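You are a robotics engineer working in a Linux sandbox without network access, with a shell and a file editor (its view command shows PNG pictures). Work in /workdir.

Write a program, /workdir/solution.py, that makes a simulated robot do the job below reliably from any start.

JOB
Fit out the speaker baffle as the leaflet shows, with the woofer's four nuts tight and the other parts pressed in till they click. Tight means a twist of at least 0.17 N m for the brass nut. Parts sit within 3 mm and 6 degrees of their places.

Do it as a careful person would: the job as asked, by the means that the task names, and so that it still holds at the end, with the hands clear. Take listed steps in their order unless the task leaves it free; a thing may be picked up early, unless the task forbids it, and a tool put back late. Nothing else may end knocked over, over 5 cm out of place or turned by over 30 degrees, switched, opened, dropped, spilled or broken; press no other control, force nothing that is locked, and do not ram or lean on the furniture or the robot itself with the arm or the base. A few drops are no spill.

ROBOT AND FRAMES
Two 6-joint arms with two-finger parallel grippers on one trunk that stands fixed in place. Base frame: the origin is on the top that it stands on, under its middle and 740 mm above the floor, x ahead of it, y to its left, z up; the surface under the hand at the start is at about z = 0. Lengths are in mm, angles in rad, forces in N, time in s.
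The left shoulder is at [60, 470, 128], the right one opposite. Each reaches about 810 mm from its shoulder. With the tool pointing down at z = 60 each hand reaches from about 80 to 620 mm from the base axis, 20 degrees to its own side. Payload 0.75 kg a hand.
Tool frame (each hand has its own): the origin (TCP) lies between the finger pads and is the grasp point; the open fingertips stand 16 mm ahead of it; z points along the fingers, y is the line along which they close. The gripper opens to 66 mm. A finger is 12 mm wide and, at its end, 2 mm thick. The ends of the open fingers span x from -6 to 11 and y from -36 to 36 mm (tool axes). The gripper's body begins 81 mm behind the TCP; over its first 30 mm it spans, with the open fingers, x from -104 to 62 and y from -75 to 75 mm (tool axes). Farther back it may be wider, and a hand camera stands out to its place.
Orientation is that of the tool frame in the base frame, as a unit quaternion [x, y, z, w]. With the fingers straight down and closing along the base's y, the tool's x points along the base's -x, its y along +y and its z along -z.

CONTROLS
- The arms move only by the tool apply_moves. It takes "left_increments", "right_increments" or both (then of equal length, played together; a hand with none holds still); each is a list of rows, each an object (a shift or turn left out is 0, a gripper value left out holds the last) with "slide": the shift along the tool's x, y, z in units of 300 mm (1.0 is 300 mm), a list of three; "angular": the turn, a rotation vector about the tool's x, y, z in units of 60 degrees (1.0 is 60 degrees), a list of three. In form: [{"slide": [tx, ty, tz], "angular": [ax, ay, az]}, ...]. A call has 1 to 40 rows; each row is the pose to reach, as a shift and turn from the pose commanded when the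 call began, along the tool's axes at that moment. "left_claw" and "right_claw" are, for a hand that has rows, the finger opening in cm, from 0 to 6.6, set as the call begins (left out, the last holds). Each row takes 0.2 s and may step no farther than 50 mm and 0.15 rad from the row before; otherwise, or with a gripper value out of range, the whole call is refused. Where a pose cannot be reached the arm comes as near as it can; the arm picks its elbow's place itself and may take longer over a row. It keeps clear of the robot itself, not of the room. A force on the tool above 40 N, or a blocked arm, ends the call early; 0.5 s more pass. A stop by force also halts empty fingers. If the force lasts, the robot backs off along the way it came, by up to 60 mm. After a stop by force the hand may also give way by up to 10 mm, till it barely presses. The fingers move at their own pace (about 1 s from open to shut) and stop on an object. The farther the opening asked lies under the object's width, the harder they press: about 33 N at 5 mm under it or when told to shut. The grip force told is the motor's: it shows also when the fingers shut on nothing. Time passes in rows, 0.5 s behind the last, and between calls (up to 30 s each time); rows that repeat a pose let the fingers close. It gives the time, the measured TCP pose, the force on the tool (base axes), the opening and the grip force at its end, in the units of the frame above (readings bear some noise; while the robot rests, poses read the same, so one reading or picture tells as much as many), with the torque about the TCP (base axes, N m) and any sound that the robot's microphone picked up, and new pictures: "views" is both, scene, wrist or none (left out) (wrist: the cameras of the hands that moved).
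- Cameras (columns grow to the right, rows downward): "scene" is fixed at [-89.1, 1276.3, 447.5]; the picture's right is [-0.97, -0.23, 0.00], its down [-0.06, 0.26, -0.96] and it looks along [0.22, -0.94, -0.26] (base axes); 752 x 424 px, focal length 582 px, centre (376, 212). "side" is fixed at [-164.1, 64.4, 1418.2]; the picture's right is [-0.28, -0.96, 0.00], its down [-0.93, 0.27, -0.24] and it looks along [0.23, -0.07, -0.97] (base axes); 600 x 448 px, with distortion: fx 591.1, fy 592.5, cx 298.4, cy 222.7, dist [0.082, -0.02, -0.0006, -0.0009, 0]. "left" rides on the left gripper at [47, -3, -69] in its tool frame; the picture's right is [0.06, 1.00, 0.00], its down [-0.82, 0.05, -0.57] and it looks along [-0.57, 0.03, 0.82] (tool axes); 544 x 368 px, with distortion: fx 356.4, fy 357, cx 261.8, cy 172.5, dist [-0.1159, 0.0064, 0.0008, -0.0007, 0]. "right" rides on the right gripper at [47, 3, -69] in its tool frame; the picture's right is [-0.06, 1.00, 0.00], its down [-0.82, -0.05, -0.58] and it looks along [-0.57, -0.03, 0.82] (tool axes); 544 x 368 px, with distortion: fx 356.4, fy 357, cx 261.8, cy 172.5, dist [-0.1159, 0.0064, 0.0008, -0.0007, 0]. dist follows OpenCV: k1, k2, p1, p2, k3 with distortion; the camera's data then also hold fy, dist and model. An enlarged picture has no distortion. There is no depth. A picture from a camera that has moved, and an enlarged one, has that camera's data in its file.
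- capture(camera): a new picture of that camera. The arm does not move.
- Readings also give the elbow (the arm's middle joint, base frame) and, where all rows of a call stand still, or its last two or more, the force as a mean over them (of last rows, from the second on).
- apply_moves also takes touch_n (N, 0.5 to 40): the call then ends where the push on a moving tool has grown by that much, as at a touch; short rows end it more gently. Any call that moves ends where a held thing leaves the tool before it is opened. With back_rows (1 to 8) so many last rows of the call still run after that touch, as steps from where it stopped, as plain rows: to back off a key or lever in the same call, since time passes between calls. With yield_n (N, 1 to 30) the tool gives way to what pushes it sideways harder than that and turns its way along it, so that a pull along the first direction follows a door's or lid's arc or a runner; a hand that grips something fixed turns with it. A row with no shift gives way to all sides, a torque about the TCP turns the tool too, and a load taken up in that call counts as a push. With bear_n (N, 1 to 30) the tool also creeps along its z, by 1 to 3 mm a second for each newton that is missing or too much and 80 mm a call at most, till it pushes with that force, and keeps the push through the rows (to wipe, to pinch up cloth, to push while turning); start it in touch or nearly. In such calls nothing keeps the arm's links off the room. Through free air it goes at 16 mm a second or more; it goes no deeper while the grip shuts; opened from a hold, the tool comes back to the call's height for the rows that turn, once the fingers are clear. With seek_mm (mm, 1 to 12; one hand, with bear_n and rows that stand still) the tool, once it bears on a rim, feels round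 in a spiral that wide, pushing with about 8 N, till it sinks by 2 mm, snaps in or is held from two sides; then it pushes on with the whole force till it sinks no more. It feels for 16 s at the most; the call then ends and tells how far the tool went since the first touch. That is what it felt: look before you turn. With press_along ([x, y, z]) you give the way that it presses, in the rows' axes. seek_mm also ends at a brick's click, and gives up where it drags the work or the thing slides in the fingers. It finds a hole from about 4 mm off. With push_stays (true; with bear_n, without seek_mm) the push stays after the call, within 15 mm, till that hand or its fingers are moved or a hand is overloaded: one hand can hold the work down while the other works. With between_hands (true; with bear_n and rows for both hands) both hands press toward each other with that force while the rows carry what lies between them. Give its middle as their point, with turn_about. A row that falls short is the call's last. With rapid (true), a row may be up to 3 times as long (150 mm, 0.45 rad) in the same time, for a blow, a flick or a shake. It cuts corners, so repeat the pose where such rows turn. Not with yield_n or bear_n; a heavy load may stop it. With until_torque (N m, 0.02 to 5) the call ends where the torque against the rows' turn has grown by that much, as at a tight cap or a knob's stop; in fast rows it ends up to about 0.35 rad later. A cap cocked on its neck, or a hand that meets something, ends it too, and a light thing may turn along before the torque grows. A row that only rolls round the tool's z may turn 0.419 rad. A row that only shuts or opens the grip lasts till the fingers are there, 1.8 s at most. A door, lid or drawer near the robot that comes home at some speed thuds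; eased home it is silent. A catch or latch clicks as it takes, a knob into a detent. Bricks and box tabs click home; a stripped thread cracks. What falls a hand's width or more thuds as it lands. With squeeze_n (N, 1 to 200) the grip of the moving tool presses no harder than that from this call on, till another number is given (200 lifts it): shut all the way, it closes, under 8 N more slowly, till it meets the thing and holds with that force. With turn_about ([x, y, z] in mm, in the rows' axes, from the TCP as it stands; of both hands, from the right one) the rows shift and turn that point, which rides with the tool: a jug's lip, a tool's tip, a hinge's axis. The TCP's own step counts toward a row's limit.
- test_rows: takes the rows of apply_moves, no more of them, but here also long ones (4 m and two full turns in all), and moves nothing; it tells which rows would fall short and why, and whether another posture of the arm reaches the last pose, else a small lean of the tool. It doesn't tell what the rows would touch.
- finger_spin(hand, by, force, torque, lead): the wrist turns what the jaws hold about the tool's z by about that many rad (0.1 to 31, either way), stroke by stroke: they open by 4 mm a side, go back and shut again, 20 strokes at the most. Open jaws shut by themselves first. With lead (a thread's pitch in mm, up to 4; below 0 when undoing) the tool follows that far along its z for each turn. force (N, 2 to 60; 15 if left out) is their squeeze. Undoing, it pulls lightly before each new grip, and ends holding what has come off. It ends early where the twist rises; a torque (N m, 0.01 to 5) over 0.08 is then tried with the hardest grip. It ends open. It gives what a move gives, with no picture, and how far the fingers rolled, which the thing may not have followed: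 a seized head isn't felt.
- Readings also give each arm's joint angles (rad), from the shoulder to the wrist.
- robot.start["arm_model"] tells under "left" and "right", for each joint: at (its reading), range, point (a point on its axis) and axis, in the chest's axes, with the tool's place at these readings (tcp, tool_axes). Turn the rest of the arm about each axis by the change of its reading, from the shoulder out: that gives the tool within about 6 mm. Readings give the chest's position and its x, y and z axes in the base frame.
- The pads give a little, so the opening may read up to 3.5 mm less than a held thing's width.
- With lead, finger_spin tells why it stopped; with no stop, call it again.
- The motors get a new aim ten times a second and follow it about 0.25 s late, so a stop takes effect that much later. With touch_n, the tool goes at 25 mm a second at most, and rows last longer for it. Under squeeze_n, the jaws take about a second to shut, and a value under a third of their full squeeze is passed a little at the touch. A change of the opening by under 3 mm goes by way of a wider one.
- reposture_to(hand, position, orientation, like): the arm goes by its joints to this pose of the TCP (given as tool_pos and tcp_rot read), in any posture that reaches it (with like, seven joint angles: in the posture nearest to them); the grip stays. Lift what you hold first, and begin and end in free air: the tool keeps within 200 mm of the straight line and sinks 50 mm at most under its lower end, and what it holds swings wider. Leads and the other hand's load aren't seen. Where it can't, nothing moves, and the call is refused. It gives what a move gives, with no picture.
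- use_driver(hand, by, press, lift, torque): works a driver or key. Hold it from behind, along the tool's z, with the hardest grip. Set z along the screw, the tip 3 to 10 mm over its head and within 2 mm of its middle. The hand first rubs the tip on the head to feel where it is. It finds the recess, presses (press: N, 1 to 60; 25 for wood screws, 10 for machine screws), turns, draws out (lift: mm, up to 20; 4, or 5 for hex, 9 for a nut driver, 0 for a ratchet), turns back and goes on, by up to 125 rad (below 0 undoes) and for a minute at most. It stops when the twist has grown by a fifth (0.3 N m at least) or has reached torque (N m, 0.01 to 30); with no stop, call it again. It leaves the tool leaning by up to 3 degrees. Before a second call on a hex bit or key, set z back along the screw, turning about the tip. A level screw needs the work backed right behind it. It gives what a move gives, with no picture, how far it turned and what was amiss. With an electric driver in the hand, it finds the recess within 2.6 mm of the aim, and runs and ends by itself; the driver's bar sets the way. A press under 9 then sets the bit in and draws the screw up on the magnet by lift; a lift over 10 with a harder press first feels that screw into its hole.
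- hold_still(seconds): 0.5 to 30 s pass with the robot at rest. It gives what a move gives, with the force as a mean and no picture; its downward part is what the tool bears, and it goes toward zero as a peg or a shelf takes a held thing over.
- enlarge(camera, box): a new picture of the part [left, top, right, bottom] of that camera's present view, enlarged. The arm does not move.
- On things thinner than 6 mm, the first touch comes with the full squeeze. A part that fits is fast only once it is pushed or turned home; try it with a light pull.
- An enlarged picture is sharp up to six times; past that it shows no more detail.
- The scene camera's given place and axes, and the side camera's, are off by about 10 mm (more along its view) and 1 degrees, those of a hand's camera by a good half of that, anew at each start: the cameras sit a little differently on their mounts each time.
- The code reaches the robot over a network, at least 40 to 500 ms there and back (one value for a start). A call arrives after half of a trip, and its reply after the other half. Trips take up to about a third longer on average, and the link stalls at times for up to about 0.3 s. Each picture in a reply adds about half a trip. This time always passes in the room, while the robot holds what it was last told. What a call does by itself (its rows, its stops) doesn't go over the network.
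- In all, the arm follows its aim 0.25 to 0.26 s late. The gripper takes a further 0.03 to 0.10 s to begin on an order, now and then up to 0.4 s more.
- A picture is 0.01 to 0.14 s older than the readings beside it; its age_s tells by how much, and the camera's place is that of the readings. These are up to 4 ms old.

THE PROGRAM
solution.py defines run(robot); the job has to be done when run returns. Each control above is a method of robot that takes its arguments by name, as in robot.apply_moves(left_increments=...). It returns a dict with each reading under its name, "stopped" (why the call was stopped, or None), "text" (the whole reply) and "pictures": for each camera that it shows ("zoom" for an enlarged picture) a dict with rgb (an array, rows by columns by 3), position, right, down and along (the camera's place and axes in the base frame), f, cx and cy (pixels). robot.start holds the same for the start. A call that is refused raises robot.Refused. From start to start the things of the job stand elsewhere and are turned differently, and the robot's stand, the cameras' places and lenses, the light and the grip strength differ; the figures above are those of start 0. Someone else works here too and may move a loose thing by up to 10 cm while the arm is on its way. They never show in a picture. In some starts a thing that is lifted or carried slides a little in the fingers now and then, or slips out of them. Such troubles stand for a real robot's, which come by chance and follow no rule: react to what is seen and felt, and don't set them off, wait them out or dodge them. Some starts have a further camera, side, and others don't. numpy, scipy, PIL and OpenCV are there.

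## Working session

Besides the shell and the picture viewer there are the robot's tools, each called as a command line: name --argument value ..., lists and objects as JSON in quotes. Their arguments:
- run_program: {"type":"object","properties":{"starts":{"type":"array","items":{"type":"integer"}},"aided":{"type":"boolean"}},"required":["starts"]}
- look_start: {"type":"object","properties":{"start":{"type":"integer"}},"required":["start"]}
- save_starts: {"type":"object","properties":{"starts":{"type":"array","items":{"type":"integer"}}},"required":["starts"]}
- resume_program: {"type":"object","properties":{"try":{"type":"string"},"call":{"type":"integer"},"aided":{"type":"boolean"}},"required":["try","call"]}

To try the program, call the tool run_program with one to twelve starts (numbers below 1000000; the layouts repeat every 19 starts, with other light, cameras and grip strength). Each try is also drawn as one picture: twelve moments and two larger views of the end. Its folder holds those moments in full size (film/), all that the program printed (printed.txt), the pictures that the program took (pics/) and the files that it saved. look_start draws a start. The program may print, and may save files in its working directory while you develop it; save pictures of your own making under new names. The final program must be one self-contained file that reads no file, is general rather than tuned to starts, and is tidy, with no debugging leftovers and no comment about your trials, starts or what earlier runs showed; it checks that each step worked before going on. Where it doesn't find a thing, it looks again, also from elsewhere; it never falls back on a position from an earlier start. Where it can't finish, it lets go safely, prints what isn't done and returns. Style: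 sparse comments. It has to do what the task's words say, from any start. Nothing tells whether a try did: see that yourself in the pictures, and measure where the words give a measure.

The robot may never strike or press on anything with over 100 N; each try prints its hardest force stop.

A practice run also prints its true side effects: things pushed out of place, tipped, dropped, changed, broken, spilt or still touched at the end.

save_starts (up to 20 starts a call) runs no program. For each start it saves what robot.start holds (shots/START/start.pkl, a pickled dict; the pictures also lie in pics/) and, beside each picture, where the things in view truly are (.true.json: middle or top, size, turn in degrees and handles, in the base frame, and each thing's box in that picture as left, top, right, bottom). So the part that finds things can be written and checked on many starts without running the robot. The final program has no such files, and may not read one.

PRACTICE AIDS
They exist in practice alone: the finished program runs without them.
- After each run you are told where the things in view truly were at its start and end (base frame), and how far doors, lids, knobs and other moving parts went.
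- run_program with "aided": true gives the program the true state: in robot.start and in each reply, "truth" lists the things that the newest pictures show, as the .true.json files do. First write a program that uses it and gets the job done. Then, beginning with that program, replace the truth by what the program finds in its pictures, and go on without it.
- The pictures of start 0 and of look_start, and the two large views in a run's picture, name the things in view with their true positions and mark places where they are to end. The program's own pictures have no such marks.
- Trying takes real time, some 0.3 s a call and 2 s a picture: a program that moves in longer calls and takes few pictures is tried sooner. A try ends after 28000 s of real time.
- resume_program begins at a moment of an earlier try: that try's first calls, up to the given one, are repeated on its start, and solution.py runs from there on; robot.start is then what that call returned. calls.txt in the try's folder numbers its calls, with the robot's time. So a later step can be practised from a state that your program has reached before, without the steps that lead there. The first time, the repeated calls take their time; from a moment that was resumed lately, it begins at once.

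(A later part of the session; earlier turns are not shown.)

```bash
cd /workdir && ls -la . src exp tmp | head -150 && wc -l src/*.py && cat build.sh
```

```text
.:
total 132
drwxr-xr-x 11 agent agent  4096 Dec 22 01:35 .
drwxr-xr-x 22 root  root   4096 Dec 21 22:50 ..
drwxr-xr-x  2 agent agent  4096 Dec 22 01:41 __pycache__
-rwxr-xr-x  1 agent agent   160 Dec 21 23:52 build.sh
-rw-r--r--  1 agent agent   662 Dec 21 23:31 dev.py
drwxr-xr-x  2 agent agent  4096 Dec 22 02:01 exp
-rw-r--r--  1 agent agent   884 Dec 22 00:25 lib.py
-rw-r--r--  1 agent agent   810 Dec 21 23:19 mont.py
drwxr-xr-x  2 agent agent  4096 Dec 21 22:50 pics
drwxr-xr-x 40 agent agent  4096 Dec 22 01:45 runs
drwxr-xr-x 21 agent agent  4096 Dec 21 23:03 shots
-rw-r--r--  1 agent agent 61759 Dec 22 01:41 solution.py
drwxr-xr-x  2 agent agent  4096 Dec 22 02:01 src
drwxr-xr-x  2 agent agent  4096 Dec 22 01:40 src_old
drwxr-xr-x  3 agent agent  4096 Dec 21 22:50 start0
drwxr-xr-x  2 agent agent  4096 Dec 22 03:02 tmp
-rw-r--r--  1 agent agent   318 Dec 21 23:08 tools_m.py

exp:
total 60
drwxr-xr-x  2 agent agent 4096 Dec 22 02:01 .
drwxr-xr-x 11 agent agent 4096 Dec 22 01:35 ..
-rw-r--r--  1 agent agent 3561 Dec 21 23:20 base.py
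-rw-r--r--  1 agent agent 2054 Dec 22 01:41 dev_tail.py
-rw-r--r--  1 agent agent 1283 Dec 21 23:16 e1.py
-rw-r--r--  1 agent agent 1150 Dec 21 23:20 e2.py
-rw-r--r--  1 agent agent 1194 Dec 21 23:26 e3.py
-rw-r--r--  1 agent agent 2588 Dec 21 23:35 e4.py
-rw-r--r--  1 agent agent 9344 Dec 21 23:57 e5.py
-rw-r--r--  1 agent agent 6675 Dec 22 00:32 e6.py
-rw-r--r--  1 agent agent 2584 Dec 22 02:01 e7.py
-rw-r--r--  1 agent agent  698 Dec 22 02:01 truth.py

src:
total 100
drwxr-xr-x  2 agent agent  4096 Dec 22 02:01 .
drwxr-xr-x 11 agent agent  4096 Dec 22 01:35 ..
-rw-r--r--  1 agent agent  2089 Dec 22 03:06 a_math.py
-rw-r--r--  1 agent agent  4511 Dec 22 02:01 b_shape.py
-rw-r--r--  1 agent agent  2354 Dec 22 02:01 c_kin.py
-rw-r--r--  1 agent agent  9167 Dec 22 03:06 d_view.py
-rw-r--r--  1 agent agent  6393 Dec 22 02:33 e_kinds.py
-rw-r--r--  1 agent agent 15953 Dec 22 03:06 f_arm.py
-rw-r--r--  1 agent agent  5797 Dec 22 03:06 g_bench.py
-rw-r--r--  1 agent agent  7075 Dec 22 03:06 h_plan.py
-rw-r--r--  1 agent agent  5576 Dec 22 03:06 i_hands.py
-rw-r--r--  1 agent agent 13093 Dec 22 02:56 j_scout.py

tmp:
total 181388
drwxr-xr-x  2 agent agent      4096 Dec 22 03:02 .
drwxr-xr-x 11 agent agent      4096 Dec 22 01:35 ..
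-rw-r--r--  1 agent agent      1156 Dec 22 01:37 b1.py
-rw-r--r--  1 agent agent       998 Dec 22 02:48 c1.py
-rw-r--r--  1 agent agent       941 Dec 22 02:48 c2.py
-rw-r--r--  1 agent agent       884 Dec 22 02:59 c3.py
-rw-r--r--  1 agent agent       680 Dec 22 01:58 d1.py
-rw-r--r--  1 agent agent       679 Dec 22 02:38 d2.py
-rw-r--r--  1 agent agent       972 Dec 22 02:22 d3.py
-rw-r--r--  1 agent agent       781 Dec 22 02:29 d4.py
-rw-r--r--  1 agent agent      1746 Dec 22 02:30 d5.py
-rw-r--r--  1 agent agent      1133 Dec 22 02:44 d6.py
-rw-r--r--  1 agent agent      1727 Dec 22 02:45 d7.py
-rw-r--r--  1 agent agent      1762 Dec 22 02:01 ds.py
-rw-r--r--  1 agent agent      2172 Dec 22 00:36 fake.py
-rw-r--r--  1 agent agent      1440 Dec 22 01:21 k.py
-rw-r--r--  1 agent agent       674 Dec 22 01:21 k2.py
-rw-r--r--  1 agent agent      1197 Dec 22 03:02 k3.py
-rw-r--r--  1 agent agent       871 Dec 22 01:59 l1.py
-rw-r--r--  1 agent agent   1749757 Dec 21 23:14 leaf.png
-rw-r--r--  1 agent agent    244031 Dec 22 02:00 m.jpg
-rw-r--r--  1 agent agent    236694 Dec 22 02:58 m.png
-rw-r--r--  1 agent agent   2200007 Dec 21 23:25 m2.png
-rw-r--r--  1 agent agent      1490 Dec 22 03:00 o0
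-rw-r--r--  1 agent agent      1346 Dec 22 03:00 o1
-rw-r--r--  1 agent agent      3045 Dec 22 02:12 o2
-rw-r--r--  1 agent agent      2515 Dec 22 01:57 sc.py
-rw-r--r--  1 agent agent   2387942 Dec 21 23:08 side0.png
-rw-r--r--  1 agent agent   2385822 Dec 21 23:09 side1.png
-rw-r--r--  1 agent agent   2727804 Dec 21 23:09 side2.png
-rw-r--r--  1 agent agent     12447 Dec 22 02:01 sim.py
-rw-r--r--  1 agent agent       824 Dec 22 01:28 sv.py
-rw-r--r--  1 agent agent      2659 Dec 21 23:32 t1.py
-rw-r--r--  1 agent agent       876 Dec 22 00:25 t10.py
-rw-r--r--  1 agent agent      1192 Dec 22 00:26 t11.py
-rw-r--r--  1 agent agent      3710 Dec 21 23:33 t2.py
-rw-r--r--  1 agent agent      1194 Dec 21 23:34 t3.py
-rw-r--r--  1 agent agent      1445 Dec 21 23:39 t4.py
-rw-r--r--  1 agent agent      3558 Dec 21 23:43 t5.py
-rw-r--r--  1 agent agent      5397 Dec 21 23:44 t6.py
-rw-r--r--  1 agent agent      3312 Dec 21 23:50 t7.py
-rw-r--r--  1 agent agent      3858 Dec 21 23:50 t8.py
-rw-r--r--  1 agent agent      1645 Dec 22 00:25 t9.py
-rw-r--r--  1 agent agent     16479 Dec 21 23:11 truth.txt
-rw-r--r--  1 agent agent      4075 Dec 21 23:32 v1.py
-rw-r--r--  1 agent agent 173608653 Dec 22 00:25 v8.pkl
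   89 src/a_math.py
   88 src/b_shape.py
   47 src/c_kin.py
  180 src/d_view.py
  141 src/e_kinds.py
  318 src/f_arm.py
  129 src/g_bench.py
  120 src/h_plan.py
  105 src/i_hands.py
  204 src/j_scout.py
 1421 total
#!/bin/bash
# build.sh [extra files]: solution.py = src/*.py + extras
cat src/*.py "$@" > solution.py && python3 -m py_compile solution.py && wc -l solution.py
```

```bash
cd /workdir && cat src/a_math.py src/b_shape.py src/c_kin.py
```

```text
"""Fits out the speaker baffle as its leaflet shows. Lengths are in mm, angles in rad."""
import contextlib
import functools
import itertools
import math
from collections import namedtuple

import cv2
import numpy as np
from scipy import ndimage, optimize
from scipy.spatial.transform import Rotation

DEG = math.pi / 180
EX, EY, UP = np.eye(3)


def vec(*values):
    return np.array(values, float)


def norm(v):
    return float(np.linalg.norm(v))


def unit(v):
    return v / max(norm(v), 1e-9)


def wrap(angle, period=2 * math.pi):
    return (angle + period / 2) % period - period / 2


def angle_between(a, b):
    return math.acos(np.clip(unit(a) @ unit(b), -1, 1))


def spin(rotvec):
    return cv2.Rodrigues(np.asarray(rotvec, float))[0]


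def rotvec_of(matrix):
    return Rotation.from_matrix(matrix).as_rotvec()


def swing(a, b):
    """The shortest rotation that takes direction a to direction b."""
    axis = np.cross(a, b)
    if norm(axis) < 1e-9:
        axis = np.cross(a, EX if abs(a[0]) < 0.9 else EY)
    return spin(unit(axis) * angle_between(a, b))


class Pose:
    def __init__(self, R=None, p=(0, 0, 0)):
        self.R = np.eye(3) if R is None else R
        self.p = np.array(p, float)

    def __matmul__(self, other):
        if isinstance(other, Pose):
            return Pose(self.R @ other.R, self.R @ other.p + self.p)
        return np.asarray(other, float) @ self.R.T + self.p

    def inv(self):
        return Pose(self.R.T, -self.R.T @ self.p)

    def shifted(self, shift):
        return Pose(self.R, self.p + shift)

    def nudged(self, step):
        return Pose(spin(step[3:]) @ self.R, self.p + step[:3])

    def minus(self, other):
        return np.r_[self.p - other.p, rotvec_of(self.R @ other.R.T)]

    @property
    def axis(self):
        return self.R[:, 2]

    @property
    def yaw(self):
        return math.atan2(self.R[1, 0] - self.R[0, 1], self.R[0, 0] + self.R[1, 1])

    @property
    def tilt(self):
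        return angle_between(self.axis, UP)


def flat(x, y, z, yaw=0.0):
    return Pose(spin(UP * yaw), (x, y, z))


class Shape:
    """A thing's edges and the solids that hide them, in its own frame (z up, foot at z = 0)."""

    def __init__(self):
        self.points, self.tangents = np.zeros((0, 3)), np.zeros((0, 3))
        self.barrels, self.rods, self.blocks = [], [], []

    def edge(self, points, tangents):
        self.points = np.vstack([self.points, points])
        self.tangents = np.vstack([self.tangents, np.broadcast_to(tangents, np.shape(points))])
        return self

    def line(self, a, b, pitch=3.0):
        a, b = np.array(a, float), np.array(b, float)
        n = max(2, round(norm(b - a) / pitch))
        return self.edge(a + np.outer((np.arange(n) + 0.5) / n, b - a), unit(b - a))

    def ring(self, r, z, at=(0, 0), pitch=3.0):
        a = np.linspace(0, 2 * math.pi, max(8, round(2 * math.pi * r / pitch)), endpoint=False)
        c, s = np.cos(a), np.sin(a)
        return self.edge(np.c_[at[0] + r * c, at[1] + r * s, z + 0 * a], np.c_[-s, c, 0 * a])

    def frame(self, half, z, at=(0, 0), pitch=3.0):
        corners = [(at[0] + i * half[0], at[1] + j * half[1], z) for i, j in ((1, 1), (-1, 1), (-1, -1), (1, -1))]
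        for a, b in zip(corners, corners[1:] + corners[:1]):
            self.line(a, b, pitch)
        return self

    def rod(self, r, z0, z1, at=(0, 0), rims=(0, 1), pitch=3.0):
        self.rods.append((*at, r, z0, z1))
        self.barrels.append((*at, r, z0, z1, pitch))
        for end in rims:
            self.ring(r, (z0, z1)[end], at, pitch)
        return self

    def block(self, half, z0, z1, at=(0, 0), rims=(0, 1), pitch=3.0):
        self.blocks.append((at[0] - half[0], at[1] - half[1], z0, at[0] + half[0], at[1] + half[1], z1))
        for end in rims:
            self.frame(half, (z0, z1)[end], at, pitch)
        if z1 - z0 > 10:
            for i, j in itertools.product((-1, 1), repeat=2):
                x, y = at[0] + i * half[0], at[1] + j * half[1]
                self.line((x, y, z0 + 1), (x, y, z1 - 1), pitch)
        return self

    def outline(self, eye):
        """Edge points and tangents that an eye at this place sees."""
        points, tangents = [self.points], [self.tangents]
        for x, y, r, z0, z1, pitch in self.barrels:
            d = math.hypot(eye[0] - x, eye[1] - y)
            n = int((z1 - z0) / pitch)
            if n and d > r and math.sqrt(d * d - r * r) > 0.2 * abs(eye[2] - z1):
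                z = z0 + (np.arange(n) + 0.5) / n * (z1 - z0)
                for side in (-1, 1):
                    a = math.atan2(eye[1] - y, eye[0] - x) + side * math.acos(r / d)
                    points.append(np.c_[np.full(n, x + r * math.cos(a)), np.full(n, y + r * math.sin(a)), z])
                    tangents.append(np.tile(UP, (n, 1)))
        points, tangents = np.vstack(points), np.vstack(tangents)
        seen = ~self.hides(points, eye, -0.15)
        return points[seen], tangents[seen]

    def hides(self, points, eye, margin):
        """Which points lie behind the solids, grown by the margin."""
        ray = eye - points
        ray = np.where(np.abs(ray) < 1e-6, 1e-6, ray)
        hidden = np.zeros(len(points), bool)
        if self.rods:
            x, y, r, z0, z1 = np.array(self.rods).T[:, :, None]
            dx, dy = points[:, 0] - x, points[:, 1] - y
            a = ray[:, 0] ** 2 + ray[:, 1] ** 2
            mid = -(dx * ray[:, 0] + dy * ray[:, 1]) / a
            half = np.sqrt(np.maximum(mid ** 2 - (dx ** 2 + dy ** 2 - (r + margin) ** 2) / a, 0))
            s0, s1 = (z0 - margin - points[:, 2]) / ray[:, 2], (z1 + margin - points[:, 2]) / ray[:, 2]
            enter = np.maximum(np.maximum(mid - half, np.minimum(s0, s1)), 0)
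            hidden |= (enter < np.minimum(np.minimum(mid + half, np.maximum(s0, s1)), 1)).any(0)
        for box in self.blocks:
            s0, s1 = (np.array(box[:3]) - margin - points) / ray, (np.array(box[3:]) + margin - points) / ray
            hidden |= np.maximum(np.minimum(s0, s1).max(1), 0) < np.minimum(np.maximum(s0, s1).min(1), 1)
        return hidden

    def distance(self, points):
        """Each point's distance from the solids, negative inside."""
        gaps = [np.c_[np.hypot(points[:, 0] - x, points[:, 1] - y) - r, np.maximum(z0 - points[:, 2], points[:, 2] - z1)]
                for x, y, r, z0, z1 in self.rods]
        gaps += [np.maximum(box[:3] - points, points - box[3:]) for box in self.blocks]
        return np.min([np.linalg.norm(np.maximum(g, 0), axis=1) + np.minimum(g.max(1), 0) for g in gaps], axis=0)


class Linkage:
    """One arm's kinematics: waist, shoulder, elbow, forearm roll, wrist pitch, wrist roll."""

    JOINTS = [0, 1, 3, 4, 5, 6]

    def __init__(self, model, chest):
        points = np.array(model['point']) + chest
        self.shoulder = points[1]
        self.upper = norm(points[3] - points[1])
        self.fore = norm(points[5] - points[3])
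        self.hand = norm(np.add(model['tcp'], chest) - points[5])
        self.crank = angle_between(points[3] - points[1], UP) * np.sign(model['at'][1] + 0.2) - model['at'][1]
        mirror = np.sign(model['axis'][0][2])
        self.signs = vec(mirror, 1, 1, mirror, 1, mirror)
        self.limits = np.sort(np.array(model['range'])[self.JOINTS] * self.signs[:, None], axis=1)

    def links(self, q):
        """Elbow, wrist, the joints' axes and the tool's pose."""
        waist = spin(UP * q[0])
        elbow = self.shoulder + waist @ vec(math.sin(q[1] + self.crank), 0, math.cos(q[1] + self.crank)) * self.upper
        fore = waist @ spin(EY * (q[1] + q[2]))
        wrist = elbow + fore[:, 2] * self.fore
        rolled = fore @ spin(UP * q[3])
        R = rolled @ spin(EY * q[4]) @ spin(UP * q[5])
        axes = np.array([UP, waist[:, 1], waist[:, 1], fore[:, 2], rolled[:, 1], R[:, 2]])
        return elbow, wrist, axes, Pose(R, wrist + R[:, 2] * self.hand)

    def forward(self, q):
        return self.links(q)[3]

    def inverse(self, tool, margin=0.0):
        """Joint angles, elbow up, or None where the pose is out of reach."""
        d = tool.p - tool.axis * self.hand - self.shoulder
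        span = norm(d)
        if not abs(self.upper - self.fore) < span < self.upper + self.fore:
            return None
        q = np.zeros(6)
        q[0] = math.atan2(d[1], d[0])
        inner = math.acos((self.upper ** 2 + span ** 2 - self.fore ** 2) / (2 * self.upper * span))
        q[1] = angle_between(d, UP) - inner - self.crank
        q[2] = math.acos((span ** 2 - self.upper ** 2 - self.fore ** 2) / (2 * self.upper * self.fore)) + self.crank
        M = (spin(UP * q[0]) @ spin(EY * (q[1] + q[2]))).T @ tool.R
        q[3:] = math.atan2(M[1, 2], M[0, 2]), math.acos(np.clip(M[2, 2], -1, 1)), math.atan2(M[2, 1], -M[2, 0])
        inside = (q >= self.limits[:, 0] + margin).all() and (q <= self.limits[:, 1] - margin).all()
        return q if inside else None
```

```bash
cd /workdir && cat src/d_view.py
```

```text
class View:
    """A picture with its lens, its camera's pose and the pixels that the fingers cover."""

    def __init__(self, picture, pose):
        self.rgb, self.pose = picture['rgb'], pose
        self.tone = np.sqrt(self.rgb.astype(np.float32) + 4) * 16
        self.f = vec(picture['f'], picture.get('fy', picture['f']))
        self.centre = vec(picture['cx'], picture['cy']) - 0.5
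        self.dist = np.array(picture.get('dist', np.zeros(5)), float)
        self.size = vec(*self.rgb.shape[1::-1])
        self.blind = np.zeros(self.rgb.shape[:2], np.uint8)

    def lens(self, local):
        xy = local[..., :2] / np.maximum(local[..., 2:], 1.0)
        x, y = xy[..., 0], xy[..., 1]
        r2 = np.minimum(x * x + y * y, 2.0)
        k1, k2, p1, p2, _ = self.dist
        gain = 1 + k1 * r2 + k2 * r2 * r2
        bent = [x * gain + 2 * p1 * x * y + p2 * (r2 + 2 * x * x), y * gain + 2 * p2 * x * y + p1 * (r2 + 2 * y * y)]
        return np.stack(bent, -1) * self.f + self.centre

    def pixels(self, points):
        return self.lens((points - self.pose.p) @ self.pose.R)

    def rays(self, pixels):
        xy = (np.reshape(pixels, (-1, 1, 2)) - self.centre) / self.f
        xy = cv2.undistortPoints(xy, np.eye(3), self.dist)[:, 0]
        return np.c_[xy, np.ones(len(xy))] @ self.pose.R.T

    def ground(self, pixels, z):
        rays = self.rays(pixels)
        return self.pose.p + rays * ((z - self.pose.p[2]) / np.minimum(rays[:, 2:], -0.05))

    def grain(self, point):
        """Millimetres a pixel at that point."""
        return (point - self.pose.p) @ self.pose.axis / self.f[0]

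    def cover(self, points):
        hull = cv2.convexHull(np.clip(self.pixels(points), -2e4, 2e4).round().astype(np.int32))
        cv2.fillConvexPoly(self.blind, hull, 1)

    def sees(self, pixels, margin=2):
        inside = ((pixels > margin) & (pixels < self.size - 1 - margin)).all(-1)
        i = np.where(inside[..., None], pixels, 0).round().astype(int)
        return inside & (self.blind[i[..., 1], i[..., 0]] == 0)

    def sample(self, image, pixels):
        pixels = pixels.astype(np.float32)
        return cv2.remap(image, pixels[..., 0], pixels[..., 1], cv2.INTER_LINEAR, borderMode=cv2.BORDER_REPLICATE)

    def colours(self, points):
        """The logarithms of red, green and blue at those of the points that are in view."""
        pixels = self.pixels(points)
        x, y = pixels[self.sees(pixels)].round().astype(int).T
        return np.log(self.rgb[y, x] + 8.0)

    def edges(self, pieces, pose, others=()):
        """The visible edge points of rigidly joined pieces, their pixels and their directions there."""
        placed = [(shape, pose @ place) for shape, place in pieces]
        all_points, all_tangents = [], []
        for shape, place in placed:
            points, tangents = shape.outline(place.inv() @ self.pose.p)
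            points, tangents = place @ points, tangents @ place.R.T
            seen = self.sees(self.pixels(points))
            for other, at in placed + list(others):
                if other is not shape or at is not place:
                    back = at.inv()
                    seen &= ~other.hides(back @ points, back @ self.pose.p, 0.7)
            all_points.append(points[seen])
            all_tangents.append(tangents[seen])
        points = np.vstack(all_points)
        pixels = self.pixels(points)
        along = self.pixels(points + 0.01 * np.vstack(all_tangents)) - pixels
        return points, pixels, along / (np.linalg.norm(along, axis=1, keepdims=True) + 1e-12)

    def steps(self, pixels, along, span):
        """Offsets and strengths of the picture's edges across each model edge."""
        across = along[:, ::-1] * (1, -1)
        offsets = np.arange(-span - 2, span + 3)
        line = pixels[:, None] + offsets[:, None] * across[:, None]
        tones = [self.sample(self.tone, line + k * along[:, None]) for k in (-1.5, 0, 1.5)]
        tone = sum(tones) / 3
        step = np.linalg.norm(tone[:, 2:] - tone[:, :-2], axis=2) / 3.46
        askew = (np.linalg.norm(tones[2] - tones[0], axis=2)[:, 2:-2] / 5.2) ** 2
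        a, b, c = step[:, :-2], step[:, 1:-1], step[:, 2:]
        peak = (b >= a) & (b > c) & self.sees(line[:, 2:-2], 1)
        where = offsets[2:-2] + 0.5 * (a - c) / np.minimum(a - 2 * b + c, -1e-6) * peak
        return across, where, peak * sum(b ** 2 / (b ** 2 + 3 * askew + soft ** 2) for soft in (2, 6)) / 2

    def fit(self, pieces, pose, spans, trust, others=(), prior=None):
        """Pulls a model's edges onto the picture's; trust is the information matrix of the prior pose."""
        prior = prior or pose
        for span in spans:
            points, pixels, along = self.edges(pieces, pose, others)
            if len(points) < 8:
                return Fit(pose, 0.0, 0, np.zeros((6, 6)))
            across, where, power = self.steps(pixels, along, span)
            pull = np.stack([((self.pixels(points + 0.01 * e) - pixels) * across).sum(1) / 0.01 for e in np.eye(3)], 1)
            J = np.hstack([pull, np.cross(points - pose.p, pull)])
            step, off = np.zeros(6), pose.minus(prior)
            for sigma in np.geomspace(span / 2, max(span / 6, 0.6), 5):
                miss = where - (J @ step)[:, None]
                near = power * np.exp(-0.5 * (miss / sigma) ** 2)
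                total = near.sum(1)
                weight = total / (total + 0.2) / (sigma ** 2 + 1)
                info = J.T @ (J * weight[:, None])
                error = (near * miss).sum(1) / (total + 1e-9)
                step += np.linalg.solve(info + trust, J.T @ (weight * error) - trust @ (off + step))
            pose = pose.nudged(step)
        hits = (power * np.exp(-0.5 * ((where - (J @ step)[:, None]) / (span / 3)) ** 2)).max(1)
        return Fit(pose, hits.mean(), len(points), info)

    def plan(self, image, centre, half, cell):
        """The image as it lies on the level plane through centre, in cells, and which of them are in view."""
        steps = np.arange(-half, half + 1) * cell
        pixels = self.pixels(centre + np.stack(np.broadcast_arrays(steps, steps[:, None], 0), -1))
        blur = 0.4 * cell * self.f[0] / max(norm(centre - self.pose.p), 100)
        return self.sample(cv2.GaussianBlur(image, (0, 0), min(blur, 2.5)), pixels), self.sees(pixels)

    def ridges(self, centre, half, cell):
        """The doubled directions of the edges on that plane, and where it is in view."""
        tone, seen = self.plan(self.tone, centre, half, cell)
        seen = cv2.erode(seen.astype(np.uint8), np.ones((3, 3)))
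        gx, gy = cv2.Sobel(tone, -1, 1, 0) / 8, cv2.Sobel(tone, -1, 0, 1) / 8
        scale = seen / ((gx * gx + gy * gy).sum(2) + 25)
        maps = np.dstack([(gy * gy - gx * gx).sum(2) * scale, -2 * (gx * gy).sum(2) * scale, seen])
        return cv2.GaussianBlur(maps.astype(np.float32), (0, 0), 0.8)


def cast(points, eye, centre):
    """Where points appear on the level plane through centre, from there."""
    rays = points - eye
    return (eye - centre + rays * (centre[2] - eye[2]) / np.minimum(rays[:, 2:], -20))[:, :2]


def stencil_of(shape, pose, eye, centre, half, cell):
    """The counterpart of a view's ridges for a model."""
    points, tangents = shape.outline(pose.inv() @ eye)
    a, b = cast(pose @ points, eye, centre), cast(pose @ (points + 0.01 * tangents), eye, centre)
    turn = 2 * np.arctan2(*(b - a).T[::-1])
    x, y = np.clip(np.round(a / cell).astype(int) + half, 0, 2 * half).T
    stencil = np.zeros((2 * half + 1, 2 * half + 1, 3), np.float32)
    np.add.at(stencil, (y, x), np.c_[np.cos(turn), np.sin(turn), np.full(len(turn), -0.15)])
    return stencil


def slide(views, kind, poses, centre, reach, cell):
    """Shifts each pose over the bench, by up to reach, to where its edges fit the views best; the best first."""
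    half, w = math.ceil((kind.radius + 0.7 * kind.height) / cell), round(reach / cell)
    maps = [view.ridges(centre, half + w, cell) for view in views]
    shape = kind.shape if cell < 1 else kind.rough
    play = np.ones((3, 3) if len(views) > 1 else (1, 1))
    found = []
    for pose in poses:
        score = sum(cv2.dilate(cv2.matchTemplate(ridges, stencil_of(shape, pose, view.pose.p, centre, half, cell), cv2.TM_CCORR), play)
                    for view, ridges in zip(views, maps))
        _, best, _, (x, y) = cv2.minMaxLoc(score)
        found.append((best, pose.shifted(vec(x - w, y - w, 0) * cell)))
    return [pose for _, pose in sorted(found, key=lambda f: -f[0])]


Fit = namedtuple('Fit', 'pose share count info')


def merit(fit):
    return (fit.share - 0.33) * fit.count


def trust_of(shift, turn, axes=np.eye(3)):
    """An information matrix from the spreads of shift (mm) and turn (degrees) along these axes."""
    root = np.kron(np.eye(2), axes) / np.r_[np.broadcast_to(shift, 3), np.broadcast_to(turn, 3) * DEG]
    return root @ root.T


def consensus(pose, fits, trust):
    """The pose that agrees best with several fits."""
    pull = sum(fit.info @ fit.pose.minus(pose) for fit in fits)
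    return pose.nudged(np.linalg.solve(sum(fit.info for fit in fits) + trust, pull))
```

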